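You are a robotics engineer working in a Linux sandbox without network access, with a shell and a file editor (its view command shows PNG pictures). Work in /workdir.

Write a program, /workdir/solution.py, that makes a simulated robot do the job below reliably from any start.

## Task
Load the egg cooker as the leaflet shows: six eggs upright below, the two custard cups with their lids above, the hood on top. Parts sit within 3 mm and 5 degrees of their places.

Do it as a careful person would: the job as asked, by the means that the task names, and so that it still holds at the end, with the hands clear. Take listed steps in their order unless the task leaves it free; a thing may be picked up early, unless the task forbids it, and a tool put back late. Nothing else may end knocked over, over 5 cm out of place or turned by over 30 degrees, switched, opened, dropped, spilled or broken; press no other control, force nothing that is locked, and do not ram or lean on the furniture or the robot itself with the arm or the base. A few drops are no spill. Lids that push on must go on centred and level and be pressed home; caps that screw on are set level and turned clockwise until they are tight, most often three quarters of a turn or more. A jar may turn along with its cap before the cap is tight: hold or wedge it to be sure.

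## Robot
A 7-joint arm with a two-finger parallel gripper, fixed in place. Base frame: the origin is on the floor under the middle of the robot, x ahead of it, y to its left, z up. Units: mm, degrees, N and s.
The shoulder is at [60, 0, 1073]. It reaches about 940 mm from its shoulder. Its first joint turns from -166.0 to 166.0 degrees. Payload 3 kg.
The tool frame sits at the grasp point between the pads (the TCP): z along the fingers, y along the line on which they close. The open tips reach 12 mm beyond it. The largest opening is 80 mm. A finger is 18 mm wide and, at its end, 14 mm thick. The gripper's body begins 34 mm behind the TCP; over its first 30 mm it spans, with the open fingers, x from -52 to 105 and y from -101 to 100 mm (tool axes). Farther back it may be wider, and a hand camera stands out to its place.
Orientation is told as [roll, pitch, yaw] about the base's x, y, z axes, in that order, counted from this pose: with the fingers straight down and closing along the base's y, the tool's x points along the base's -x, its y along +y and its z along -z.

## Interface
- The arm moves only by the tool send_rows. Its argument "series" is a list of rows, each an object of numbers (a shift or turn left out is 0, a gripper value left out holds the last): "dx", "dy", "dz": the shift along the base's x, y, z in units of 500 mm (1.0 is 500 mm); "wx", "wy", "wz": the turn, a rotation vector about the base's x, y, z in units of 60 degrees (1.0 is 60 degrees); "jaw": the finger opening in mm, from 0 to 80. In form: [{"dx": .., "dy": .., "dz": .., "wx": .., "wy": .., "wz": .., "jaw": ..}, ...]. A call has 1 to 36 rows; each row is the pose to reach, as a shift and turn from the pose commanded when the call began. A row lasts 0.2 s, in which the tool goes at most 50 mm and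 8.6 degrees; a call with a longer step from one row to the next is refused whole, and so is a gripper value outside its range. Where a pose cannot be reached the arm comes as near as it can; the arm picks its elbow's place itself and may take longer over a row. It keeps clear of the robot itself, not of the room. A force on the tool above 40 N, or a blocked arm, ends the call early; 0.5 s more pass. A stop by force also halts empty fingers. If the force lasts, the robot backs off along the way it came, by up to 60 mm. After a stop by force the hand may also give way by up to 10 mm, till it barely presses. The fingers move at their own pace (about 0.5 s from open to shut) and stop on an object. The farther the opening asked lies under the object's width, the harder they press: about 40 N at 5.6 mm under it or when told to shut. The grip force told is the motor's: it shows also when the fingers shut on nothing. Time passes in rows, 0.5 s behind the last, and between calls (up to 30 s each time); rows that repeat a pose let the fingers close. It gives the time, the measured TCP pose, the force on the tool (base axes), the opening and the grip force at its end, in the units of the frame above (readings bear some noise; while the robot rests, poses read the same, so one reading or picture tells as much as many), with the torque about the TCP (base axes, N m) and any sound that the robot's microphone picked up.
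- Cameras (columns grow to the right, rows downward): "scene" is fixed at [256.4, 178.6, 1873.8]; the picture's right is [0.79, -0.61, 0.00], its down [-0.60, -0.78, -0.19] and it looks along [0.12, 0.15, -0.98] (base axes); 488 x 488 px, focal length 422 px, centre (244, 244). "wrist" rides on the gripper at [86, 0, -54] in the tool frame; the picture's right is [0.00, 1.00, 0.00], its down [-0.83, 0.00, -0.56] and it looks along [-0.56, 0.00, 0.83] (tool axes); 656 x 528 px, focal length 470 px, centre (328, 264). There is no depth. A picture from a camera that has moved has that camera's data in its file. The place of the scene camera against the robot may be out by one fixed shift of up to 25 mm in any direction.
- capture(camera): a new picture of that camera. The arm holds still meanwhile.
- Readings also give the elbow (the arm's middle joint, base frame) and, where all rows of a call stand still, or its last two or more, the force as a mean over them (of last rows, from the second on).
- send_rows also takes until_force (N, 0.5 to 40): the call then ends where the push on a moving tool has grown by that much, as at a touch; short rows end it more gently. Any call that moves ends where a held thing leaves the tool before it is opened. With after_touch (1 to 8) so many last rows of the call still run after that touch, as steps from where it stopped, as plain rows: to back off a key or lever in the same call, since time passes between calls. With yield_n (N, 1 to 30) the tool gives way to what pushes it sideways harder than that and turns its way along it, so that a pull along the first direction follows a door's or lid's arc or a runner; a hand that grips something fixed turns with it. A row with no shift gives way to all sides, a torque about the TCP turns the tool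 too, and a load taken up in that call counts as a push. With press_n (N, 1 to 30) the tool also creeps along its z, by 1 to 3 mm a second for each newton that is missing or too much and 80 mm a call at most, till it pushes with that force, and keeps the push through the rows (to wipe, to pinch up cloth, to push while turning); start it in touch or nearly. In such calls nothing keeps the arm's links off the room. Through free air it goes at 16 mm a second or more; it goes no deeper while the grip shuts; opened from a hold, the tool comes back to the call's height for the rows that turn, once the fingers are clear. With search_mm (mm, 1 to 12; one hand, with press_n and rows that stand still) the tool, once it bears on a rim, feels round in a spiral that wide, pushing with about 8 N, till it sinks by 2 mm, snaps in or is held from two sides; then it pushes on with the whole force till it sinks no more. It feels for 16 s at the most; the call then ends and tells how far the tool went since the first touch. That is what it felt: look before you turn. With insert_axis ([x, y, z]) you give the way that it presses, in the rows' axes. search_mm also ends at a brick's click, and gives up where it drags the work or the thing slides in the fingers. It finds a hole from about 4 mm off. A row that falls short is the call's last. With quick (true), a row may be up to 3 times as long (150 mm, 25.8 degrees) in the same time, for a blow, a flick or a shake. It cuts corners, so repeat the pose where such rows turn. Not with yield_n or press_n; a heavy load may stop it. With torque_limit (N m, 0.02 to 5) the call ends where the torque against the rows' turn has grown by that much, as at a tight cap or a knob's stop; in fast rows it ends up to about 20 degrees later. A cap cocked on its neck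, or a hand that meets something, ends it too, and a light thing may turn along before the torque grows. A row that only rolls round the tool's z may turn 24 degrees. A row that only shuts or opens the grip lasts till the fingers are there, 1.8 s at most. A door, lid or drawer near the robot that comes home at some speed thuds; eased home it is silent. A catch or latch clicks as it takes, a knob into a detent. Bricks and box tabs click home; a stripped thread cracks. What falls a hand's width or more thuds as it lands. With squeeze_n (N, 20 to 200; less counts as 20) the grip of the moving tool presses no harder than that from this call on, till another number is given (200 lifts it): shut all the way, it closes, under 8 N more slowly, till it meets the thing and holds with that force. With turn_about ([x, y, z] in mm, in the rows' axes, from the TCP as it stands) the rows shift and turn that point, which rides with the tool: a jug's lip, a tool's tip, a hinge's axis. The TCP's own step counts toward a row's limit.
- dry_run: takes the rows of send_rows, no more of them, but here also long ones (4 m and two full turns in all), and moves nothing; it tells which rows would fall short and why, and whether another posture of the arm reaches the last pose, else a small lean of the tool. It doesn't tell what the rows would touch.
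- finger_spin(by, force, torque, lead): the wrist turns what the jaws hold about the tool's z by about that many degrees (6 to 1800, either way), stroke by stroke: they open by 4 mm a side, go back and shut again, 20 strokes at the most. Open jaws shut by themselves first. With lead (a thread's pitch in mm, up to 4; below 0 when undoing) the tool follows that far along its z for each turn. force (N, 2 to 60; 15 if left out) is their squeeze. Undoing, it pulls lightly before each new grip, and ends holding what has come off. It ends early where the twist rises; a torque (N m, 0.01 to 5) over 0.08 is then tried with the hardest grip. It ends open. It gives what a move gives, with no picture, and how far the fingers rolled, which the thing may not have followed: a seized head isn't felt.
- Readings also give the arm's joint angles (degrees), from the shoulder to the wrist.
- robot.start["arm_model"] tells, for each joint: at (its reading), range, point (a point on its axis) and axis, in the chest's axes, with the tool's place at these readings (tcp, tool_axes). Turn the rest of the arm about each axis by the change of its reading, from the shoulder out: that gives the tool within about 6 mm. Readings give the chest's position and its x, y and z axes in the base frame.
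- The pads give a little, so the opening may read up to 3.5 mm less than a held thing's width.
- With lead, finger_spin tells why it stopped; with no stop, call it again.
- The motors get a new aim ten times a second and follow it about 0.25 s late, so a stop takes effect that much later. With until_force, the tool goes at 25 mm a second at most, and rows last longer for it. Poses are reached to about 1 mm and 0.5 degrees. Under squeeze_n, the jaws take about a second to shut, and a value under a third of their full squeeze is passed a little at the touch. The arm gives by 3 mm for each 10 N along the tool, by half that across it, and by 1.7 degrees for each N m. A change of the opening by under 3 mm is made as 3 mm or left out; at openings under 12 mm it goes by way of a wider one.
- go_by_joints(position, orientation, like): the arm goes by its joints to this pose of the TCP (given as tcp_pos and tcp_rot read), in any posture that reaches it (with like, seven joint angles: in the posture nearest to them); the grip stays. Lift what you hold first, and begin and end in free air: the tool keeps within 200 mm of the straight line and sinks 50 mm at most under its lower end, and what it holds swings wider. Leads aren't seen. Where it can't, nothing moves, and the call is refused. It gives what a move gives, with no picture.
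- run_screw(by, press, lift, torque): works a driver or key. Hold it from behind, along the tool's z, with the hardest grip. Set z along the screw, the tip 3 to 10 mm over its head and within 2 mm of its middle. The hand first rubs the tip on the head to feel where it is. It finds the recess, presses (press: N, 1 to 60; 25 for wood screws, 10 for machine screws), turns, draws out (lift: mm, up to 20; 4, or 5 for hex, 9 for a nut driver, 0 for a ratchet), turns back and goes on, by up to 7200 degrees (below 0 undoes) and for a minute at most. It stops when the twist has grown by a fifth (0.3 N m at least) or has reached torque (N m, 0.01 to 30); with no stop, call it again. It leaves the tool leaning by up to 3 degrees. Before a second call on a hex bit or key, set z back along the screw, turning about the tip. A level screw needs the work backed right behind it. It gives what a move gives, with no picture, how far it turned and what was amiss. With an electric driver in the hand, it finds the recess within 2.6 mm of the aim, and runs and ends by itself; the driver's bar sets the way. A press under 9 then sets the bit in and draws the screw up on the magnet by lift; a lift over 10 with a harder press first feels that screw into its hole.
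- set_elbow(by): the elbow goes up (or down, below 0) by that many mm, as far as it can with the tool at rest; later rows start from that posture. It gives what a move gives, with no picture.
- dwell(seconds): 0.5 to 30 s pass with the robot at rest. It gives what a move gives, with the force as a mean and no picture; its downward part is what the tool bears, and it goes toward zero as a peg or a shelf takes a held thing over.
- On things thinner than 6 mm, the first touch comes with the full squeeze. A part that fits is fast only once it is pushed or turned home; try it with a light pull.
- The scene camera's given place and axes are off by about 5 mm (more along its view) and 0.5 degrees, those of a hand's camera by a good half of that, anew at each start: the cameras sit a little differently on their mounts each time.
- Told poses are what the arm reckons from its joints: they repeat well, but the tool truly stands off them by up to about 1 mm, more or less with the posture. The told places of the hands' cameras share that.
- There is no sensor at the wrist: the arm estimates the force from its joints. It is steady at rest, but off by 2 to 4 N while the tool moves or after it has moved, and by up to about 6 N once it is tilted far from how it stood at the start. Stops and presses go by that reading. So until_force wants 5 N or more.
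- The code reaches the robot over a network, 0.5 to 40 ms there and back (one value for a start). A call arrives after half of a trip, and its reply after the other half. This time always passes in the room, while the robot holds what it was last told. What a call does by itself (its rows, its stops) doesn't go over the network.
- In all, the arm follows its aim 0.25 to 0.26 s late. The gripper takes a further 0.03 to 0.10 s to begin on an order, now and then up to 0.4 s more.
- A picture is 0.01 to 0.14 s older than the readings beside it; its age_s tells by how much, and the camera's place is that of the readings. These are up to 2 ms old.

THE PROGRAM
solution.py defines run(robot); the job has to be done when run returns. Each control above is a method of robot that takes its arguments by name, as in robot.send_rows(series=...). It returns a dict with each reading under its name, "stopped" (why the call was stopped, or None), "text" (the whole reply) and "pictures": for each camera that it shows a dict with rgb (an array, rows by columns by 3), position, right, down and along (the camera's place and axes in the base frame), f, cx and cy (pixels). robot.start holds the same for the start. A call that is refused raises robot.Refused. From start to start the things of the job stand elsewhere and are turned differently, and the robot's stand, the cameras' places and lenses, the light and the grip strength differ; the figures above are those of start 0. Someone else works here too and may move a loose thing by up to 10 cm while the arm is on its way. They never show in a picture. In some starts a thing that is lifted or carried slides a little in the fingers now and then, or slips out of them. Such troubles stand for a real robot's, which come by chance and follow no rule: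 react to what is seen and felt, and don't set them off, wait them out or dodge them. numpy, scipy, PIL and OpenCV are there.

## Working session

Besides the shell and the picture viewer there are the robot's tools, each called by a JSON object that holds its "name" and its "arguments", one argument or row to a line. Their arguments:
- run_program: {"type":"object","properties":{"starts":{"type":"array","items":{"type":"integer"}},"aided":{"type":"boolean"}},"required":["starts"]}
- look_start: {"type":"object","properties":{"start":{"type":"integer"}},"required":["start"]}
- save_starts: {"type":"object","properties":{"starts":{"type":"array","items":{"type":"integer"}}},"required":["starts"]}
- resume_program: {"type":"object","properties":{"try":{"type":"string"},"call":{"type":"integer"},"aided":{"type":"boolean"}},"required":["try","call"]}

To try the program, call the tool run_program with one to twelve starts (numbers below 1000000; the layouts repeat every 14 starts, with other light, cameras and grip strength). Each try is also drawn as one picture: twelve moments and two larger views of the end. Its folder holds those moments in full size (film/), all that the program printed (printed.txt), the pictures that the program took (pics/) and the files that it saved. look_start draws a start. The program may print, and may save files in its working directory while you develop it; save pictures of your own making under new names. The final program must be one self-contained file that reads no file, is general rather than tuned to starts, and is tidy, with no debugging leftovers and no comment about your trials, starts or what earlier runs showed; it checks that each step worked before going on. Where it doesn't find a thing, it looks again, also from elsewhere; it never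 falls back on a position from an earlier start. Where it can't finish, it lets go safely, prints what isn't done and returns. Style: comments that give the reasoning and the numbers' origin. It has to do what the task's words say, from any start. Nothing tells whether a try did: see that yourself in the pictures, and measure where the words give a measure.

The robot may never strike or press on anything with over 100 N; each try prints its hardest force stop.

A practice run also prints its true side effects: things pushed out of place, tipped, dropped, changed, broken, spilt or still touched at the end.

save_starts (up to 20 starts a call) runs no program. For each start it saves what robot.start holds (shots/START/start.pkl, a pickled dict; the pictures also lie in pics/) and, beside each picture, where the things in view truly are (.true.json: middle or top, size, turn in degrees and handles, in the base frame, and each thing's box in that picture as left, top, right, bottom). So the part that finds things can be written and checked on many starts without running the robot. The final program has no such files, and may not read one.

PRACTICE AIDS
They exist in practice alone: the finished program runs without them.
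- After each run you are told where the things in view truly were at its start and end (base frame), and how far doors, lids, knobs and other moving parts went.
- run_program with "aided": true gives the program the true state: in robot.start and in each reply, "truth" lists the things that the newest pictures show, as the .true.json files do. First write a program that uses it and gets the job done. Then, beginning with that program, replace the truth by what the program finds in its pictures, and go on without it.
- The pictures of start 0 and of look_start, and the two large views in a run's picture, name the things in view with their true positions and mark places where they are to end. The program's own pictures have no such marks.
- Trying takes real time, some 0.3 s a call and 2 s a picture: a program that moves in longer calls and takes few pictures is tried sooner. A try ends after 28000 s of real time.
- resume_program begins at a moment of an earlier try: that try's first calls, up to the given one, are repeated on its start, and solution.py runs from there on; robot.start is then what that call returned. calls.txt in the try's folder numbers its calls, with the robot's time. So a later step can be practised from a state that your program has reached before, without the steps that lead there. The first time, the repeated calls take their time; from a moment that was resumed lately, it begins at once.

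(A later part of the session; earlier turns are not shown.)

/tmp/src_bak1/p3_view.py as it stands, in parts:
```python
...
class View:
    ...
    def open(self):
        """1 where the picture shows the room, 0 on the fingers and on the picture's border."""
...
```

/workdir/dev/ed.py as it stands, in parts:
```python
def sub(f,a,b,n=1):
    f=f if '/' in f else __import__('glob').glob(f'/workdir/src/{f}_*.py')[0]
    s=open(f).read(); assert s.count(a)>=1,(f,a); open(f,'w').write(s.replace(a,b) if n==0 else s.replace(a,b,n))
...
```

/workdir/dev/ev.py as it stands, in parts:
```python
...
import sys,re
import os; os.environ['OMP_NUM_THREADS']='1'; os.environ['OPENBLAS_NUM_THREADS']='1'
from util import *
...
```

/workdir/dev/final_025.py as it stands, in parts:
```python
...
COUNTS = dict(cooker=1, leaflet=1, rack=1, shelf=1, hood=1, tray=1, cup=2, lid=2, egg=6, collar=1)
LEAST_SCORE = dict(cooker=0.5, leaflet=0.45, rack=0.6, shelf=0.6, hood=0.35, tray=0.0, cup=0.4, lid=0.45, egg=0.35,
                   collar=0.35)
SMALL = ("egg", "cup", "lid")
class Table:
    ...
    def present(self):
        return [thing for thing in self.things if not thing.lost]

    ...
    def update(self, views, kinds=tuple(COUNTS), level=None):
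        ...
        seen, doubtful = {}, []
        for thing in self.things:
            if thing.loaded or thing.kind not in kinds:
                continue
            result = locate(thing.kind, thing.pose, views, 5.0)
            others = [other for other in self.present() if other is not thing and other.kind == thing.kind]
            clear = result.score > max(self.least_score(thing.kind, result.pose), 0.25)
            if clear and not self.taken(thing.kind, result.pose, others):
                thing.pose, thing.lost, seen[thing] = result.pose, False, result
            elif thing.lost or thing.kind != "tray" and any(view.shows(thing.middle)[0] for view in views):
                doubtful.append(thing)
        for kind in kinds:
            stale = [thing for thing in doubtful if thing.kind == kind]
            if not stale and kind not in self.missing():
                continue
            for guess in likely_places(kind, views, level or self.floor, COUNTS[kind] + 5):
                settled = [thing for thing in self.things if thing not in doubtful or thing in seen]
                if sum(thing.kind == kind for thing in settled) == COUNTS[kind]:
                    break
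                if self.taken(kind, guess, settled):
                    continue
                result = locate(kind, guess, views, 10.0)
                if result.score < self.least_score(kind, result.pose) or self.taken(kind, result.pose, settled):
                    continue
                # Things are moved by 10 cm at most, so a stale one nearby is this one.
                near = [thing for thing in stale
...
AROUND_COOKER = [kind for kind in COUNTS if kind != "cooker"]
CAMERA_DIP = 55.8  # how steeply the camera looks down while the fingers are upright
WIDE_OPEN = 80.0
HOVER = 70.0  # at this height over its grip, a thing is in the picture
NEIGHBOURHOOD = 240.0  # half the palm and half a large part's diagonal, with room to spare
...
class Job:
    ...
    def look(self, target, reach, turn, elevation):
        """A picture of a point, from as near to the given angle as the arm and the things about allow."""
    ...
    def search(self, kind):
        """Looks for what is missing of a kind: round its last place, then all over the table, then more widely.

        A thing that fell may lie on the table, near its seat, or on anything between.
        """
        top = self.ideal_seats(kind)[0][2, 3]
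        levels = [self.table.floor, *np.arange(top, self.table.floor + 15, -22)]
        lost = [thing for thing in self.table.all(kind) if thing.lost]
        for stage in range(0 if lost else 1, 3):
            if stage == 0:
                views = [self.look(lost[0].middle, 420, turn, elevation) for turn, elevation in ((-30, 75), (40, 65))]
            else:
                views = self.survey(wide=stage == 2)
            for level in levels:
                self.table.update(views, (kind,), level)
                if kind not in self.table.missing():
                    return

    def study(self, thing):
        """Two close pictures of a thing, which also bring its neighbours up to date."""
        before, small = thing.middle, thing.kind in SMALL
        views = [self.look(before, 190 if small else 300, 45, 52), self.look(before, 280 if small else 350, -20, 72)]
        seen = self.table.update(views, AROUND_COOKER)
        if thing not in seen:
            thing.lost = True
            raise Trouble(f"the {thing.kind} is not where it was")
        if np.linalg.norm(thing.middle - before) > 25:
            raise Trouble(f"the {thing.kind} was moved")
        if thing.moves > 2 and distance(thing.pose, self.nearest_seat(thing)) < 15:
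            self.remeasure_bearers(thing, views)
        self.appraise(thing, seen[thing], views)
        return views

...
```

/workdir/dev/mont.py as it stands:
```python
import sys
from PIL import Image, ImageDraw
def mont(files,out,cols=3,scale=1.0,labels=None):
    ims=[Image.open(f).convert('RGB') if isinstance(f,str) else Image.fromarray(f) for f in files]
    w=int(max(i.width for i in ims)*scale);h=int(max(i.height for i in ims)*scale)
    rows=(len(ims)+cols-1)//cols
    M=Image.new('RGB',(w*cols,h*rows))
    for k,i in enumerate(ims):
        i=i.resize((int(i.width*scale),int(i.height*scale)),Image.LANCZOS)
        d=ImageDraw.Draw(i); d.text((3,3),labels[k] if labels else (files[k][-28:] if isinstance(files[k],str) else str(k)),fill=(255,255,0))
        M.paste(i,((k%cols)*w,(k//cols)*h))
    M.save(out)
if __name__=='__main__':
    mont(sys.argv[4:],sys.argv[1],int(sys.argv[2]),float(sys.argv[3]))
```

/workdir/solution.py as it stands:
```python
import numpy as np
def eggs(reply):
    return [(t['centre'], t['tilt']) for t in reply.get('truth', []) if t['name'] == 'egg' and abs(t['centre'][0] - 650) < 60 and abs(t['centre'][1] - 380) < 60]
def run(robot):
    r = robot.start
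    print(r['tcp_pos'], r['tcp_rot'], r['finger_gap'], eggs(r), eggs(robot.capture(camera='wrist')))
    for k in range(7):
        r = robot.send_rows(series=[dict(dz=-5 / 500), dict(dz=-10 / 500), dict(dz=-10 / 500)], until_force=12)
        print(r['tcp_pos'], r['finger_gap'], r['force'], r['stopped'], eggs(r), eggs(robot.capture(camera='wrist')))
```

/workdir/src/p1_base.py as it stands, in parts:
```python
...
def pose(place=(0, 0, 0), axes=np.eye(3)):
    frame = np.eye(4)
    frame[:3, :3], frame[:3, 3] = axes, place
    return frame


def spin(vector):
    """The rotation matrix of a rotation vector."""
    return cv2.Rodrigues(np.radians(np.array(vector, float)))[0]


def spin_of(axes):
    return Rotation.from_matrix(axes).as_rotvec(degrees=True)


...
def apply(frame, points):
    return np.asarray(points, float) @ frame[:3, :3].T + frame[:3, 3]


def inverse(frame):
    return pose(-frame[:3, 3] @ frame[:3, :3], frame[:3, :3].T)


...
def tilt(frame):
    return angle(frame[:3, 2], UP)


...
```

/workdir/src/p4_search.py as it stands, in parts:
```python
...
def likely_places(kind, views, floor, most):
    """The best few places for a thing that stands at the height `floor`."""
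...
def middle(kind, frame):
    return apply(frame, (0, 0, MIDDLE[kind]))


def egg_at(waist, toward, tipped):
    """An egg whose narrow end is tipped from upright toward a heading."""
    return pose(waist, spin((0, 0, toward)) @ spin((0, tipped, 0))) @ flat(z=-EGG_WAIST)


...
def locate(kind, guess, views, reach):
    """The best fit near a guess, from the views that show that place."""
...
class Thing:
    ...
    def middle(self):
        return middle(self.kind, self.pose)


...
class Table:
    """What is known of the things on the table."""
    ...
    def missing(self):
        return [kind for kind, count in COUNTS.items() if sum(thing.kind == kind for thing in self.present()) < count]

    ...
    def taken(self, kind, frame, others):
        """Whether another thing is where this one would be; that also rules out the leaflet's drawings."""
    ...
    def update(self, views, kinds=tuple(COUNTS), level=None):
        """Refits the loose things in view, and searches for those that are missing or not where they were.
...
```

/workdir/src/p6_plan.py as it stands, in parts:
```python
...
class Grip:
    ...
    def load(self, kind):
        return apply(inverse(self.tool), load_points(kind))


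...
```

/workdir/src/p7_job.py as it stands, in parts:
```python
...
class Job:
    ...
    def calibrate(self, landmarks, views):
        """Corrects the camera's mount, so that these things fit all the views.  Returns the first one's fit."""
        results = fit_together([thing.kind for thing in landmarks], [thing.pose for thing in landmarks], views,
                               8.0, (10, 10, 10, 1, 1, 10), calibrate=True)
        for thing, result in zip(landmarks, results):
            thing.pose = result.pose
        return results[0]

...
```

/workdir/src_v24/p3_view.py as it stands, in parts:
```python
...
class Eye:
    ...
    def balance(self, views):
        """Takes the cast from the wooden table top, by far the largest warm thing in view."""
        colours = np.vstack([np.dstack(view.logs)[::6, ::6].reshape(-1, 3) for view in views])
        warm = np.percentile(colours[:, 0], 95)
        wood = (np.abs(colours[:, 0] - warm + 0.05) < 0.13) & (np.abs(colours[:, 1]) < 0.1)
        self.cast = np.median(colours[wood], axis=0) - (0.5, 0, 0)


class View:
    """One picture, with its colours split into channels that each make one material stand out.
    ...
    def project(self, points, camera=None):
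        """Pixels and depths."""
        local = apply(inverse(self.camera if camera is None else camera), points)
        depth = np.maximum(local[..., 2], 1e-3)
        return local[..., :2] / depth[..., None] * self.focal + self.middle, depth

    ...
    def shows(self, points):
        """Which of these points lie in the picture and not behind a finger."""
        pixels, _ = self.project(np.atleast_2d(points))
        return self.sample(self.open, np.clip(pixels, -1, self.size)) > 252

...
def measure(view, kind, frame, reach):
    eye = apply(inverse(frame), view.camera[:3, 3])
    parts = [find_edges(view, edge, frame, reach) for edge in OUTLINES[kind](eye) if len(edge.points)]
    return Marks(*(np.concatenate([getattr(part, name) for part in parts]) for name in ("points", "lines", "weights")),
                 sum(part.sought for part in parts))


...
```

```bash
cd /workdir && cp dev/final_025.py solution.py && md5sum solution.py && cat dev/lib.py && sed -n 1448,1475p solution.py && for s in 1000 1001 1002 1003 1004 1005 1006 1007 1008 1009; do echo $s $(grep -c go_by_joints runs/025_start$s/calls.txt) $(tail -1 runs/025_start$s/calls.txt); done
```

```text
034cda6e37bd2dfc7015831ed8e47cbe  solution.py
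import sys,os; sys.path.insert(0,'/workdir/dev')
from util import *
for _f in sorted(glob.glob('/workdir/src/p*.py')): exec(compile(open(_f).read(),_f,'exec'))
from types import SimpleNamespace as NS
KIND={'egg rack':'rack','egg':'egg','steam collar':'collar','cup shelf':'shelf','custard cup':'cup','cup lid':'lid','steam hood':'hood','egg cooker':'cooker'}
np.set_printoptions(precision=2,suppress=True,linewidth=200)
def truepose(t):
    return flat(t['centre'][0],t['centre'][1],t['centre'][2]-t['size'][2]/2,t['yaw'])
def draw(view,kind,frame,img=None,col=(255,0,255),S=1):
    img=np.clip(view.rgb/64,0,255).astype(np.uint8) if img is None else img
    for e in OUTLINES[kind](apply(inverse(frame),view.camera[:3,3])):
        if len(e.points):
            for p in view.project(apply(frame,e.points))[0]:
                if np.abs(p).max()<3000: cv2.circle(img,tuple(np.round((p+.5)*S-.5).astype(int)),0 if S<2 else 1,col,-1)
    return img
def setcast(eye,views):
    w=np.concatenate([v.ratios[0][::6,::6].ravel() for v in views]); h=np.concatenate([v.ratios[1][::6,::6].ravel() for v in views])
    m=(w>.42)&(w<.9)&(abs(h)<.1); eye.cast=np.array([np.median(w[m])-.5,np.median(h[m])])
def prep(s,d):
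    eye=Eye(); V=[View(o['pic'],o['tool'],o['gap'],eye) for o in d['out']]
    for v,o in zip(V,d['out']): v.tag=o['tag']
    eye.balance([v for v in V if v.tag=='fan'])
    ths=[NS(kind='cooker',pose=flat(*COOKER[s%14],748,-45)@flat(0,4))]+[NS(kind='shelf',pose=truepose(t)) for t in layout(s) if t['name']=='cup shelf']
    r=fit_together([t.kind for t in ths],[t.pose for t in ths],[v for v in V if v.tag=='cal'],6.,(10,10,10,1,1,10),True)
    for t,f in zip(ths,r): t.pose=f.pose
    return eye,V,ths,r
class Run:
    def __init__(s,run):
        s.dir=glob.glob(f'/workdir/runs/{run}*')[0]; d=pickle.load(open(s.dir+'/log.pkl','rb')); s.log=d['log']; s.eye=Eye(d['fix'],d['cast']); s.start=d['model']
        s.files=sorted(glob.glob(s.dir+'/pics/*_wrist.png')); s.views={l[2]['n']:l[2] for l in s.log if l[0]=='view'}; s.states=[l[2] for l in s.log if l[0]=='state']
    def pic(s,n):
        f=s.files[n]; d=json.load(open(f[:-4]+'.json')); d['rgb']=np.array(Image.open(f).convert('RGB')); return d
    def view(s,n):
        o=s.views[n]; v=View(s.pic(n),o['tool'],o['gap'],s.eye); v.cooker=o['cooker']; v.truth=o['truth']; v.tool=o['tool']; v.held=o['held']; return v
    def state(s,n): return [x for x in s.states if x['pics']<=n][-1]
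    def job(s,n):
        st=s.state(n); j=Job(NS(start=s.start)); j.eye=s.eye; j.table.floor=st['floor']; j.table.things=[Thing(*t) for t in st['things']]; j.bays=st.get('bays',{}); j.arm.tool=st['tool']; j.arm.joints=st['joints']; return j

    def get_bearings(self):
        """Finds everything.  The camera is calibrated roughly from afar, and then on the cooker from five sides."""
        self.table.things.clear()
        views = self.survey()
        self.eye.balance(views)
        likely = []
        for kind in LANDMARKS:
            results = [locate(kind, guess, views, 10.0) for guess in likely_places(kind, views, self.table.floor, 3)]
            likely += [Thing(kind, max(results, key=lambda result: result.score).pose)] if results else []
        if likely:
            self.calibrate(likely, views)
        self.table.update(views)
        if {"cooker", "leaflet"} & set(self.table.missing()):
            views += self.survey(wide=True)
            self.table.update(views)
        for kind in {"cooker", "leaflet"} & set(self.table.missing()):
            raise Trouble(f"the {kind} was not found")
        cooker = self.table.one("cooker")
        for how in ((280, 0, 80), (270, -90, 60), (260, 0, 45), (270, 90, 60), (260, 155, 70)):
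            views.append(self.look(cooker.middle - (0, 0, 20), *how))
        landmarks = [thing for kind in LANDMARKS for thing in self.table.all(kind)]
        if self.calibrate(landmarks, views).score < LEAST_SCORE["cooker"]:
            raise Trouble("the cooker could not be measured")
        self.table.floor = cooker.pose[2, 3]
        self.table.update(views, AROUND_COOKER)
        self.calibrated = True

1000 12 350 805.2 s go_by_joints
1001 12 379 870.7 s go_by_joints
1002 13 401 919.8 s go_by_joints
1003 39 464 1009.4 s go_by_joints
1004 12 351 801.7 s go_by_joints
1005 12 342 780.6 s go_by_joints
1006 13 455 1051.1 s go_by_joints
1007 12 325 754.1 s go_by_joints
1008 13 414 950.4 s go_by_joints
1009 12 351 800.8 s go_by_joints
```

```bash
cd /workdir && cat dev/a2.py | head -60; ls shots | tr '\n' ' '; ls dev
```

```text
from lib import *
import re
rows={}
for d in sorted(glob.glob('/workdir/runs/'+sys.argv[1]+'_start*')):
    f=d+'/log.pkl'
    if not os.path.exists(f): continue
    D=pickle.load(open(f,'rb')); L=D['log']
    V=[l[2] for l in L if l[0]=='view' and l[2].get('truth')]
    S=[l[2] for l in L if l[0]=='state'][-1]
    if not all(t[2] for t in S['things'] if t[0] in ORDER): continue
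    ck=[t for v in V for t in v['truth'] if t['name']=='egg cooker'][-1]
    est=[t[1] for t in S['things'] if t[0]=='cooker'][0]
    s=int(d.split('start')[1])%14
    C=flat(*ck['centre'][:2],748,ck['yaw'])@flat(0,4)
    out=f"{os.path.basename(d)} cooker est-true {(est[:2,3]-C[:2,3]).round(1)} dyaw {wrap(heading(est[:,0])-ck['yaw'],180):.1f}"
    for kind,pl in dict(rack=[(0,0)],egg=RACK_HOLES,collar=[(0,0)],shelf=[(0,0)],cup=[(52,0),(-52,0)],lid=[(52,0),(-52,0)],hood=[(0,0)]).items():
        e=[]
        for p in pl:
            P=apply(C,(*p,0))[:2]
            T=[t for v in V for t in v['truth'] if KIND.get(t['name'])==kind and np.linalg.norm(np.array(t['centre'][:2])-P)<10 and t['centre'][2]>800]
            if T: e.append(np.linalg.norm(np.array(T[-1]['centre'][:2])-P))
        rows.setdefault(kind,[]).extend(e); out+=f' {kind} {max(e):.1f}'
    print(out)
print(ck)
for k,v in rows.items(): print(k,np.percentile(v,[50,90,100]))
0 1 10 11 12 13 17 2 22 27 3 4 5 6 7 8 9 a1.py
a2.py
armlib.py
c1.py
cal004.npy
d1.py
d2.py
d3.py
drop.py
e1.py
e2.py
e20.py
e21.py
e22.py
e23.py
e24.py
e25.py
e26.py
e27.py
e28.py
e29.py
e30.py
ed.py
eggm.py
eggpics.py
eggprof.npy
ev.py
exp_data.py
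f1.py
fault.py
fault2.py
final_025.py
g1.py
h1.py
hook.py
hookf.py
j1.py
k1.py
k2.py
lay.py
layouts.pkl
lib.py
lr.py
m1.py
m2.py
m3.py
m4.py
m5.py
m6.py
mk.sh
mkres.py
mont.py
p1.py
p2.py
pc.py
q1.py
r1.py
res.py
s1.py
s2.py
s3.py
show.py
st2.py
st3.py
st4.py
st5.py
stress.py
stress1.txt
stress2.txt
sum.sh
t1.py
t2.py
t3.py
util.py
v1.py
```

```bash
cd /workdir && cat > dev/w1.py <<'EOF'
from lib import *
def load_views(run,eye):
    out=[]
    for f in sorted(glob.glob(run+'/pics/*_wrist.png'))[1:]:
        d=json.load(open(f[:-4]+'.json')); d['rgb']=np.array(Image.open(f).convert('RGB'))
        axes=spin(spin_of(np.column_stack([d['right'],d['down'],d['along']])))
        tool=pose(d['position'],axes)@inverse(CAMERA_MOUNT)
        out.append((d,tool))
    return out
def bearings(run):
    eye=Eye(); raw=load_views(run,eye); V=lambda a,b:[View(d,t,80,eye) for d,t in raw[a:b]]
    views=V(0,11); eye.balance(views); table=Table(); j=NS(table=table)
    likely=[]
    for kind in LANDMARKS:
        results=[locate(kind,g,views,10.) for g in likely_places(kind,views,table.floor,3)]
        likely+=[Thing(kind,max(results,key=lambda r:r.score).pose)] if results else []
    Job.calibrate(j,likely,views); table.update(views)
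    ck=table.one('cooker'); more=V(11,16)
    for v in more: v.cooker=ck.pose
    views+=more
    Job.calibrate(j,[t for k in LANDMARKS for t in table.all(k)],views)
    table.floor=ck.pose[2,3]; table.update(views,AROUND_COOKER)
    return eye,table,views,V
if __name__=='__main__':
    eye,table,views,V=bearings(sys.argv[1])
    print(eye.cast,table.missing())
    for t in table.all('egg'): print(t.middle,tilt(t.pose))
    for name,vs in (('first',views),('second',V(21,32)),('wide',V(32,47))):
        print(name)
        for g in likely_places('egg',vs,table.floor,11):
            r=locate('egg',g,vs,10.); print('  ',g[:3,3],middle('egg',r.pose),round(tilt(r.pose)),round(r.score,2),r.agree.round(),r.sought)
    from mont import mont
    ims=[]
    for v in views[1:4]:
        ims+=[np.clip(v.rgb/64,0,255).astype(np.uint8),np.dstack([(v.shell*255).astype(np.uint8)]*3)]
    mont(ims,'/tmp/w1.png',2,0.8)
EOF
cd dev && python w1.py ../runs/025_start1003
```

```text
[0.1  0.   5.04] ['egg']
[567.93 374.22 773.2 ] 1.2463497350750115
[636.16 139.73 777.81] 0.8187098950995102
[548.05 227.71 778.08] 0.892880976059715
[663.66 378.03 773.43] 1.331281665545483
[591.75 271.78 778.54] 2.154735508026712
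first
   [568.74 375.31 747.62] [567.94 374.22 773.16] 1 0.92 [95. 94. 95. 94. 61. 69. 62. 45.] [96. 96. 96. 96. 64. 74. 96. 52.]
   [547.74 228.31 747.62] [548.1  227.71 777.84] 1 0.97 [95. 92. 94. 65. 93.] [96. 96. 96. 69. 96.]
   [637.74 141.31 747.62] [636.21 139.76 777.59] 1 0.97 [93. 93. 94. 92. 93.] [96. 96. 96. 96. 96.]
   [664.74 378.31 747.62] [663.7  378.04 773.33] 1 0.96 [95. 95. 95. 58.] [96. 96. 96. 70.]
   [592.74 270.31 747.62] [591.94 271.77 778.  ] 2 0.93 [44. 93. 93. 95. 93. 93. 10.] [48. 96. 96. 96. 96. 96. 31.]
   [742.74  99.31 747.62] [750.11  97.13 759.08] 120 0.32 [35. 29. 28.] [96. 96. 96.]
second
   [549.68 227.98 747.62] [548.04 227.45 778.43] 1 0.97 [92. 64. 94. 93. 95.] [96. 69. 96. 96. 96.]
   [567.68 374.98 747.62] [568.21 374.1  772.9 ] 1 0.98 [63. 94. 95. 95. 95.] [66. 96. 96. 96. 96.]
   [636.68 140.98 747.62] [636.2  139.71 777.83] 1 0.97 [94. 92. 95. 94. 92.] [96. 96. 96. 96. 96.]
   [663.68 377.98 747.62] [663.58 377.65 773.98] 2 0.99 [95. 95. 95.] [96. 96. 96.]
   [594.68 272.98 747.62] [591.91 271.51 778.54] 2 0.97 [93. 94. 94. 94. 91. 47.] [96. 96. 96. 96. 96. 50.]
   [744.68  98.98 747.62] [750.49  97.13 758.17] 120 0.32 [22. 27. 42.] [96. 96. 96.]
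wide
   [568.26 373.25 747.62] [568.33 374.28 773.03] 0 0.98 [94. 94. 55. 52.] [96. 96. 56. 54.]
   [547.26 226.25 747.62] [547.92 227.28 778.65] 0 0.97 [91. 95. 93.] [96. 96. 96.]
   [592.26 271.25 747.62] [591.92 271.63 778.75] 3 0.93 [85. 63. 58. 93.] [96. 69. 61. 96.]
   [664.26 379.25 747.62] [663.92 378.16 773.02] 0 0.99 [95. 95. 51.] [96. 96. 52.]
   [637.26 139.25 747.62] [635.97 139.64 779.16] 2 0.95 [95. 94. 91. 39.] [96. 96. 96. 49.]
   [742.26 100.25 747.62] [750.21  97.22 758.97] 96 0.43 [31. 33. 49. 37.] [96. 96. 96. 60.]
```

View /tmp/w1.png

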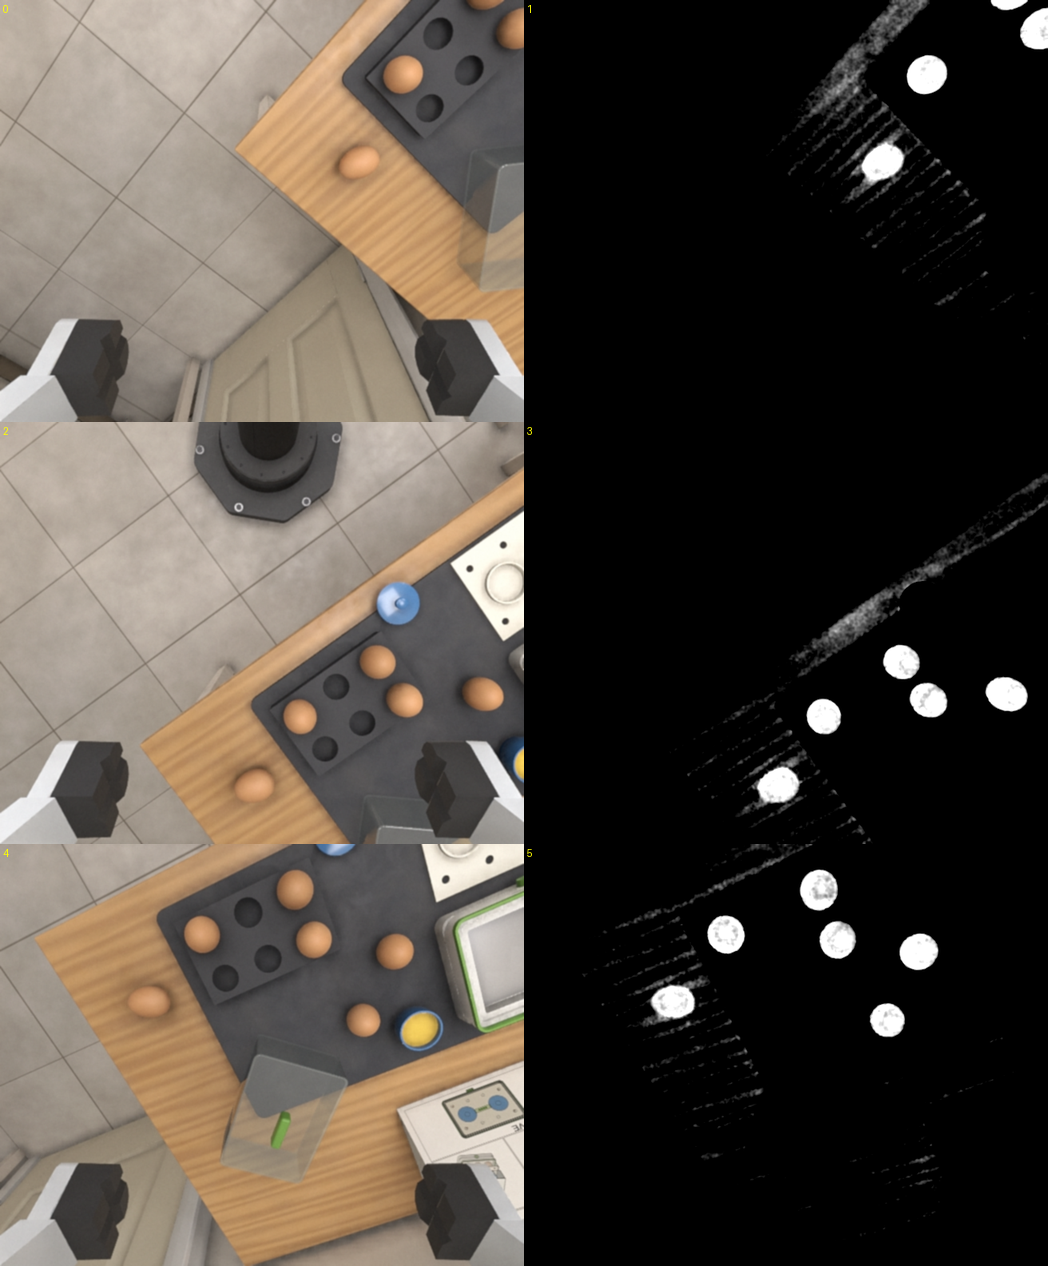

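```bash
cd /workdir/dev && cat > w2.py <<'EOF'
from w1 import *
from mont import mont
eye,table,views,V=bearings('../runs/025_start1003')
allv=V(0,200)
true=egg_at((750.3,97.2,761),27,84)
ims=[];lab=[]
for k,v in enumerate(allv[:100]):
    if not v.shows(middle('egg',true))[0]: continue
    px,d=v.project(middle('egg',true)); 
    if d>600: continue
    r=locate('egg',true,[v],5.)
    m=measure(v,'egg',r.pose,1.2)
    h=int(45*v.focal/d); x,y=np.round(px).astype(int)
    if x<h or y<h or x+h>656 or y+h>528: continue
    S=320/(2*h)
    for ch in (np.clip(v.rgb/64,0,255).astype(np.uint8),np.dstack([(v.shell*255).astype(np.uint8)]*3)):
        im=cv2.resize(ch[y-h:y+h,x-h:x+h],(320,320),interpolation=cv2.INTER_CUBIC)
        loc=apply(inverse(v.camera),apply(r.pose,m.points)); P=v.project(apply(r.pose,m.points))[0]
        miss=(m.lines[:,0]*loc[:,0]+m.lines[:,1]*loc[:,1])/loc[:,2]+m.lines[:,2]
        F=P-miss[:,None]*m.lines[:,:2]/v.focal
        for p,f,w in zip(P,F,m.weights):
            cv2.circle(im,tuple(np.round((f-(x-h,y-h)+.5)*S-.5).astype(int)),1,(0,int(255*w),255),-1)
        ims.append(im);lab.append(f'{k} d{d:.0f} s{r.score:.2f} w{m.weights.sum():.0f}/{m.sought} t{tilt(r.pose):.0f}')
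print(len(ims)); mont(ims[:30],'/tmp/w2.png',6,1.0,lab)
EOF
python w2.py
```

```text
40
```

View /tmp/w2.png

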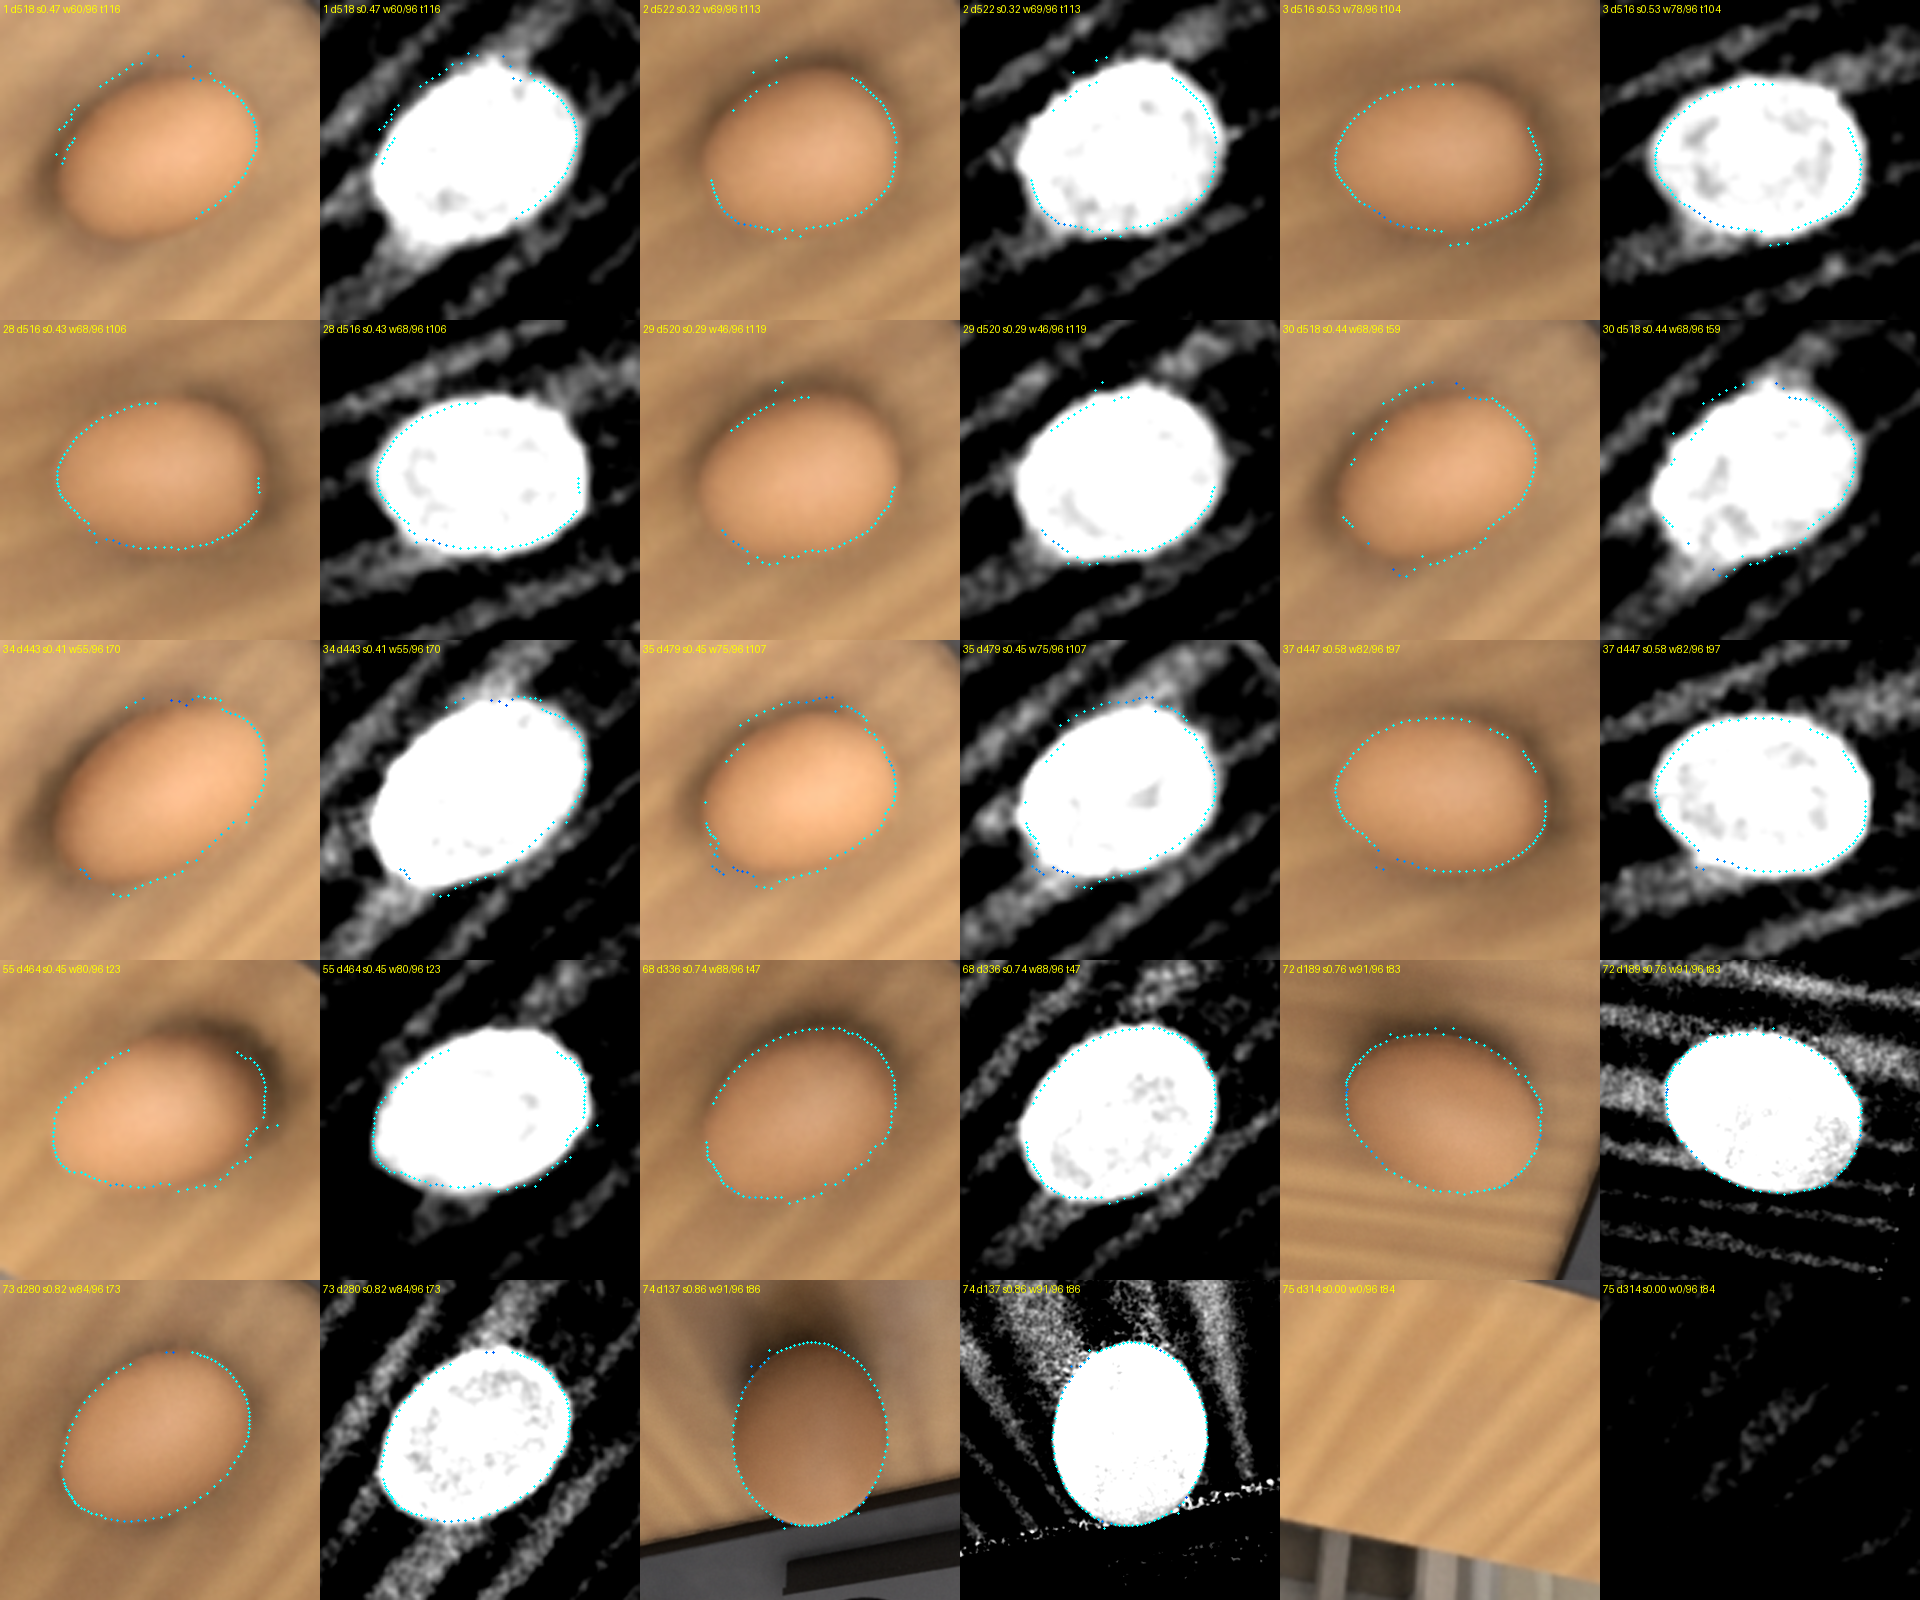

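```bash
cd /workdir/dev && nproc && cat > w3.py <<'EOF'
import os
os.environ['OMP_NUM_THREADS']='1';os.environ['OPENBLAS_NUM_THREADS']='1'
from lib import *
cv2.setNumThreads(1)
def first_views(run,eye):
    calls=[l.split()[-1] for l in open(run+'/calls.txt')]
    n=0
    for a,b in zip(calls,calls[1:]):
        if b=='capture':
            if a!='go_by_joints': break
            n+=1
    out=[]
    for f in sorted(glob.glob(run+'/pics/*_wrist.png'))[1:n+6]:
        d=json.load(open(f[:-4]+'.json')); d['rgb']=np.array(Image.open(f).convert('RGB'))
        axes=spin(spin_of(np.column_stack([d['right'],d['down'],d['along']])))
        out.append(View(d,pose(d['position'],axes)@inverse(CAMERA_MOUNT),80,eye))
    return out[:n],out[n:]
def bearings(run):
    eye=Eye(); views,more=first_views(run,eye)
    eye.balance(views); table=Table(); j=NS(table=table); likely=[]
    for kind in LANDMARKS:
        results=[locate(kind,g,views,10.) for g in likely_places(kind,views,table.floor,3)]
        likely+=[Thing(kind,max(results,key=lambda r:r.score).pose)] if results else []
    Job.calibrate(j,likely,views); table.update(views)
    ck=table.one('cooker')
    for v in more: v.cooker=ck.pose
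    views+=more
    Job.calibrate(j,[t for k in LANDMARKS for t in table.all(k)],views)
    table.floor=ck.pose[2,3]; seen=table.update(views,AROUND_COOKER)
    return eye,table,views,seen
def one(run):
    try:
        eye,table,views,seen=bearings(run)
    except Exception as e:
        return run,None,repr(e)
    true={k:[round(seen[t].score,2) if t in seen else -1 for t in table.all(k)] for k in AROUND_COOKER}
    false={}
    for k in AROUND_COOKER:
        false[k]=[]
        for g in likely_places(k,views,table.floor,COUNTS[k]+5):
            if table.taken(k,g,table.things): continue
            r=locate(k,g,views,10.)
            if not table.taken(k,r.pose,table.things): false[k].append((round(r.score,2),middle(k,r.pose).round().tolist()))
    return run,true,false,table.missing()
if __name__=='__main__':
    from multiprocessing import Pool
    runs=[r for p in sys.argv[1:] for r in sorted(glob.glob(f'/workdir/runs/{p}_start*'))]
    with Pool(int(os.cpu_count())) as P: R=P.map(one,runs,1)
    pickle.dump(R,open('/tmp/w3.pkl','wb'))
    for r in R:
        if r[1] is None: print(r); continue
        print(os.path.basename(r[0]),int(r[0].split('start')[1])%14,r[3],' '.join(f"{k} {min(v,default=-9)}/{max([f[0] for f in r[2][k]],default=0)}({len(r[2][k])})" for k,v in r[1].items()))
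EOF
ls -d ../runs/0[12]* | sed 's/.*runs.//;s/_.*//' | uniq -c | tr '\n' ';'; time python w3.py 025
```

```text
2
      1 011;      1 012;      1 013;      3 014;      6 015;     12 016;     10 017;      6 018;      4 019;     10 020;      3 021;      2 022;      8 023;      8 024;     10 025;      1 026;      1 027;025_start1000 6 [] leaflet 0.75/0.75(2) rack 0.88/0(0) shelf 0.83/0(0) hood 0.75/0(0) tray 0.3/0(0) cup 0.64/0(0) lid 0.67/0(0) egg 0.35/0(0) collar 0.4/0(0)
025_start1001 7 [] leaflet 0.75/0.11(2) rack 0.95/0(0) shelf 0.9/0(0) hood 0.78/0(0) tray 0.3/0(0) cup 0.7/0(0) lid 0.8/0(0) egg 0.51/0(0) collar 0.56/0(0)
025_start1002 8 [] leaflet 0.72/0.72(2) rack 0.78/0(0) shelf 0.71/0(0) hood 0.64/0(0) tray 0.42/0(0) cup 0.51/0(0) lid 0.52/0(0) egg 0.36/0(0) collar 0.58/0(0)
025_start1003 9 ['egg'] leaflet 0.82/0.82(2) rack 0.78/0(0) shelf 0.77/0(0) hood 0.72/0(0) tray 0.48/0(0) cup 0.6/0(0) lid 0.82/0.17(1) egg 0.92/0.35(1) collar 0.61/0(0)
025_start1004 10 [] leaflet 0.68/0(0) rack 0.78/0(0) shelf 0.76/0(0) hood 0.59/0(0) tray 0.55/0(0) cup 0.5/0(0) lid 0.52/0(0) egg 0.39/0(0) collar 0.54/0(0)
025_start1005 11 [] leaflet 0.76/0.15(1) rack 0.86/0(0) shelf 0.8/0(0) hood 0.74/0(0) tray 0.3/0(0) cup 0.62/0(0) lid 0.68/0(0) egg 0.48/0(0) collar 0.46/0(0)
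025_start1006 12 [] leaflet 0.66/0.66(1) rack 0.93/0(0) shelf 0.88/0(0) hood 0.78/0(0) tray 0.46/0(0) cup 0.6/0(0) lid 0.62/0(0) egg 0.51/0(0) collar 0.62/0(0)
025_start1007 13 ['lid'] leaflet 0.66/0.66(3) rack 0.77/0(0) shelf 0.68/0(0) hood 0.67/0(0) tray 0.69/0(0) cup 0.42/0(0) lid -9/0.44(3) egg 0.55/0(0) collar 0.45/0.23(1)
025_start1008 0 [] leaflet 0.7/0.31(3) rack 0.93/0(0) shelf 0.89/0(0) hood 0.72/0(0) tray 0.6/0(0) cup 0.65/0(0) lid 0.87/0(0) egg 0.61/0(0) collar 0.68/0.28(1)
025_start1009 1 [] leaflet 0.76/0.14(2) rack 0.91/0(0) shelf 0.88/0(0) hood 0.72/0(0) tray 0.65/0(0) cup 0.71/0(0) lid 0.87/0(0) egg 0.6/0(0) collar 0.55/0(0)
real	4m22.243s
user	8m27.921s
sys	0m4.223s
```

```bash
cd /workdir && python - <<'EOF'
import pickle
for r in pickle.load(open('/tmp/w3.pkl','rb')):
    print(r[0][-4:],{k:v for k,v in r[2].items() if v and k!='leaflet'})
EOF
cat dev/ed.py; cat dev/mk.sh; cp -r src src_v25; grep -n "def search\|def study\|def update\|def taken" src/*.py
```

```text
1000 {}
1001 {}
1002 {}
1003 {'lid': [(np.float64(0.17), [396.0, 724.0, 751.0])], 'egg': [(np.float64(0.35), [744.0, 95.0, 764.0])]}
1004 {}
1005 {}
1006 {}
1007 {'lid': [(np.float64(0.31), [557.0, 373.0, 756.0]), (np.float64(0.44), [345.0, 629.0, 756.0]), (np.float64(0.04), [629.0, 467.0, 767.0])], 'collar': [(np.float64(0.23), [417.0, 897.0, 797.0])]}
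1008 {'collar': [(np.float64(0.28), [243.0, 913.0, 797.0])]}
1009 {}
def sub(f,a,b,n=1):
    f=f if '/' in f else __import__('glob').glob(f'/workdir/src/{f}_*.py')[0]
    s=open(f).read(); assert s.count(a)>=1,(f,a); open(f,'w').write(s.replace(a,b) if n==0 else s.replace(a,b,n))
def between(f,a,b,new):
    f=f if '/' in f else __import__('glob').glob(f'/workdir/src/{f}_*.py')[0]
    s=open(f).read(); i=s.index(a); k=s.index(b,i) if b else len(s); open(f,'w').write(s[:i]+new+s[k:])
cd /workdir; cat src/p*.py "$@" > solution.py; python -m py_compile solution.py && echo built
src/p4_search.py:191:    def taken(self, kind, frame, others):
src/p4_search.py:206:    def update(self, views, kinds=tuple(COUNTS), level=None):
src/p7_job.py:164:    def search(self, kind):
src/p7_job.py:182:    def study(self, thing):
```

```bash
cd /workdir/dev && python - <<'EOF'
from ed import *
sub('p4','''                    thing.pose, thing.lost, seen[thing] = result.pose, False, result
        return seen
''','''                    thing.pose, thing.lost, seen[thing] = result.pose, False, result
        return seen

    def near_misses(self, kind, views):
        """The free places where a thing of this kind shows at least half as well as it must, the best first."""
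        results = [locate(kind, guess, views, 10.0) for guess in likely_places(kind, views, self.floor, COUNTS[kind] + 5)
                   if not self.taken(kind, guess, self.present())]
        return [middle(kind, result.pose) for result in sorted(results, key=lambda result: -result.score)
                if result.score > LEAST_SCORE[kind] / 2]
''')
sub('p7','''        self.calibrated = True

    def search''','''        self.calibrated = True
        for kind in self.table.missing():  # what is not known can't be kept clear of
            self.look_closer(kind, views)

    def close_views(self, kind, spot):
        small = kind in SMALL
        return [self.look(spot, 190 if small else 300, 45, 52), self.look(spot, 280 if small else 350, -20, 72)]

    def look_closer(self, kind, views):
        """Goes up to where a missing thing nearly showed.  From afar, a soft lens blurs an outline too much to be sure."""
        for spot in self.table.near_misses(kind, views):
            if kind in self.table.missing() and np.linalg.norm(spot - self.shoulder) < REACH:
                self.table.update(self.close_views(kind, spot), AROUND_COOKER)

    def search''')
sub('p7','''                if kind not in self.table.missing():
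                    return

    def study''','''                if kind not in self.table.missing():
                    return
            self.look_closer(kind, views)
            if kind not in self.table.missing():
                return

    def study''')
sub('p7','''        before, small = thing.middle, thing.kind in SMALL
        views = [self.look(before, 190 if small else 300, 45, 52), self.look(before, 280 if small else 350, -20, 72)]
''','''        before = thing.middle
        views = self.close_views(thing.kind, before)
''')
sub('p7','''WIDE_OPEN = 80.0
''','''REACH = 950.0  # from the shoulder: the arm's 940 mm, and a little for a place that was seen from afar
WIDE_OPEN = 80.0
''')
EOF
cd .. && sh dev/mk.sh && diff dev/final_025.py solution.py; python -m pyflakes solution.py 2>&1 | head; awk 'length>125' solution.py | wc -l; awk '{print length}' solution.py | sort -n | tail -3
```

```text
built
790a791,797
>     def near_misses(self, kind, views):
>         """The free places where a thing of this kind shows at least half as well as it must, the best first."""
>         results = [locate(kind, guess, views, 10.0) for guess in likely_places(kind, views, self.floor, COUNTS[kind] + 5)
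>                    if not self.taken(kind, guess, self.present())]
>         return [middle(kind, result.pose) for result in sorted(results, key=lambda result: -result.score)
>                 if result.score > LEAST_SCORE[kind] / 2]
> 
1320a1328
> REACH = 950.0  # from the shoulder: the arm's 940 mm, and a little for a place that was seen from afar
1474a1483,1494
>         for kind in self.table.missing():  # what is not known can't be kept clear of
>             self.look_closer(kind, views)
> 
>     def close_views(self, kind, spot):
>         small = kind in SMALL
>         return [self.look(spot, 190 if small else 300, 45, 52), self.look(spot, 280 if small else 350, -20, 72)]
> 
>     def look_closer(self, kind, views):
>         """Goes up to where a missing thing nearly showed.  From afar, a soft lens blurs an outline too much to be sure."""
>         for spot in self.table.near_misses(kind, views):
>             if kind in self.table.missing() and np.linalg.norm(spot - self.shoulder) < REACH:
>                 self.table.update(self.close_views(kind, spot), AROUND_COOKER)
1492a1513,1515
>             self.look_closer(kind, views)
>             if kind not in self.table.missing():
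>                 return
1496,1497c1519,1520
<         before, small = thing.middle, thing.kind in SMALL
<         views = [self.look(before, 190 if small else 300, 45, 52), self.look(before, 280 if small else 350, -20, 72)]
---
>         before = thing.middle
>         views = self.close_views(thing.kind, before)
python3.13: No module named pyflakes
0
122
123
124
```

{"name": "run_program", "arguments": {
  "starts": [1003,1007]
}}

```text
start 1003: the program ran to its end; ended at 896 s after 388 calls; force stops 0; side effects: none; picture: runs/028_start1003/film.png
truly, at the start (base frame, mm): egg rack middle [137.0, 665.0, 769.0], turned -42.0 degrees; egg middle [548.0, 226.0, 782.0], turned -45.0 degrees; egg middle [592.0, 269.0, 782.0], turned -45.0 degrees; egg middle [664.0, 375.0, 776.0], turned -45.0 degrees; egg middle [569.0, 372.0, 776.0], turned -99.0 degrees; egg middle [636.0, 138.0, 782.0], turned -45.0 degrees; egg middle [749.0, 94.0, 762.0], turned 27.0 degrees; steam collar middle [248.0, 838.0, 779.0], turned 155.0 degrees; cup shelf middle [380.0, 423.0, 766.0], turned -45.0 degrees; custard cup middle [400.0, 716.0, 768.0], turned -7.0 degrees; cup lid middle [232.0, 501.0, 761.0], turned 158.0 degrees; custard cup middle [647.0, 450.0, 768.0], turned 134.0 degrees; cup lid middle [467.0, 247.0, 761.0], turned -135.0 degrees; steam hood middle [834.0, 321.0, 792.0], turned -176.0 degrees
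truly, at the end (base frame, mm): egg rack middle [493.0, 537.0, 815.0], turned -45.0 degrees; egg middle [428.0, 558.0, 814.0], turned 52.0 degrees; egg middle [516.0, 471.0, 814.0], turned -11.0 degrees; egg middle [472.0, 515.0, 814.0], turned -174.0 degrees; steam collar middle [495.0, 536.0, 831.0], turned 135.0 degrees; cup shelf middle [494.0, 536.0, 869.0], turned -45.0 degrees; custard cup middle [531.0, 500.0, 875.0], turned 111.0 degrees; cup lid middle [531.0, 499.0, 902.0], turned 129.0 degrees; custard cup middle [457.0, 573.0, 875.0], turned 74.0 degrees; cup lid middle [457.0, 573.0, 902.0], turned -123.0 degrees; steam hood middle [495.0, 536.0, 900.0], turned -44.0 degrees
the arm was stopped: stopped in row 4: the held thing left the tool; the commanded pose is now the measured one
the arm was stopped: stopped in row 9: the held thing left the tool; the commanded pose is now the measured one
the cooker is loaded

start 1007: the program ran to its end; ended at 899 s after 377 calls; force stops 0; side effects: none; picture: runs/028_start1007/film.png
truly, at the start (base frame, mm): egg rack middle [129.0, 757.0, 769.0], turned -41.0 degrees; egg middle [725.0, 155.0, 776.0], turned -104.0 degrees; egg middle [495.0, 303.0, 776.0], turned -173.0 degrees; egg middle [605.0, 419.0, 776.0], turned -44.0 degrees; egg middle [671.0, 261.0, 782.0], turned -45.0 degrees; egg middle [689.0, 344.0, 776.0], turned 91.0 degrees; egg middle [770.0, 250.0, 776.0], turned 126.0 degrees; steam collar middle [324.0, 812.0, 779.0], turned -45.0 degrees; cup shelf middle [402.0, 449.0, 766.0], turned 140.0 degrees; custard cup middle [426.0, 695.0, 768.0], turned -45.0 degrees; cup lid middle [346.0, 630.0, 761.0], turned -50.0 degrees; custard cup middle [653.0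, 469.0, 768.0], turned -45.0 degrees; cup lid middle [557.0, 373.0, 761.0], turned -45.0 degrees; steam hood middle [832.0, 430.0, 793.0], turned -123.0 degrees
truly, at the end (base frame, mm): egg rack middle [529.0, 571.0, 815.0], turned -45.0 degrees; egg middle [508.0, 549.0, 814.0], turned -79.0 degrees; egg middle [464.0, 593.0, 814.0], turned 14.0 degrees; egg middle [551.0, 506.0, 815.0], turned 136.0 degrees; steam collar middle [529.0, 572.0, 831.0], turned -45.0 degrees; cup shelf middle [530.0, 571.0, 869.0], turned 135.0 degrees; custard cup middle [493.0, 608.0, 875.0], turned 90.0 degrees; cup lid middle [492.0, 608.0, 902.0], turned 40.0 degrees; custard cup middle [566.0, 535.0, 875.0], turned -60.0 degrees; cup lid middle [566.0, 535.0, 902.0], turned 0.0 degrees; steam hood middle [529.0, 571.0, 900.0], turned -45.0 degrees
the cooker is loaded
```

```bash
cd /workdir && for s in 1003 1007; do echo $s; sed -n 33,48p runs/028_start$s/calls.txt | tr '\n' ';'; echo; grep go_by_joints runs/028_start$s/calls.txt | awk '$1>30' | tr '\n' ';'; echo; done; cp solution.py dev/final_028.py; md5sum solution.py
```

```text
1003
33 72.6 s send_rows;34 72.6 s capture;35 82.8 s send_rows;36 82.8 s capture;37 86.8 s send_rows;38 86.8 s capture;39 91.7 s send_rows;40 91.8 s capture;41 92.9 s send_rows;42 96.5 s send_rows;43 97.6 s send_rows;44 99.3 s send_rows;45 100.5 s send_rows;46 103.4 s send_rows;47 105.3 s send_rows;48 107.6 s send_rows;
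49 109.6 s go_by_joints;298 691.0 s go_by_joints;388 895.7 s go_by_joints;
1007
33 72.5 s capture;34 81.2 s set_elbow;35 86.6 s send_rows;36 86.7 s capture;37 90.9 s send_rows;38 90.9 s capture;39 95.1 s send_rows;40 95.1 s capture;41 99.3 s send_rows;42 99.4 s capture;43 102.9 s send_rows;44 106.0 s send_rows;45 106.0 s capture;46 110.3 s send_rows;47 110.3 s capture;48 113.6 s send_rows;
377 898.6 s go_by_joints;
f041e6362165640398db0f8262589038  solution.py
```

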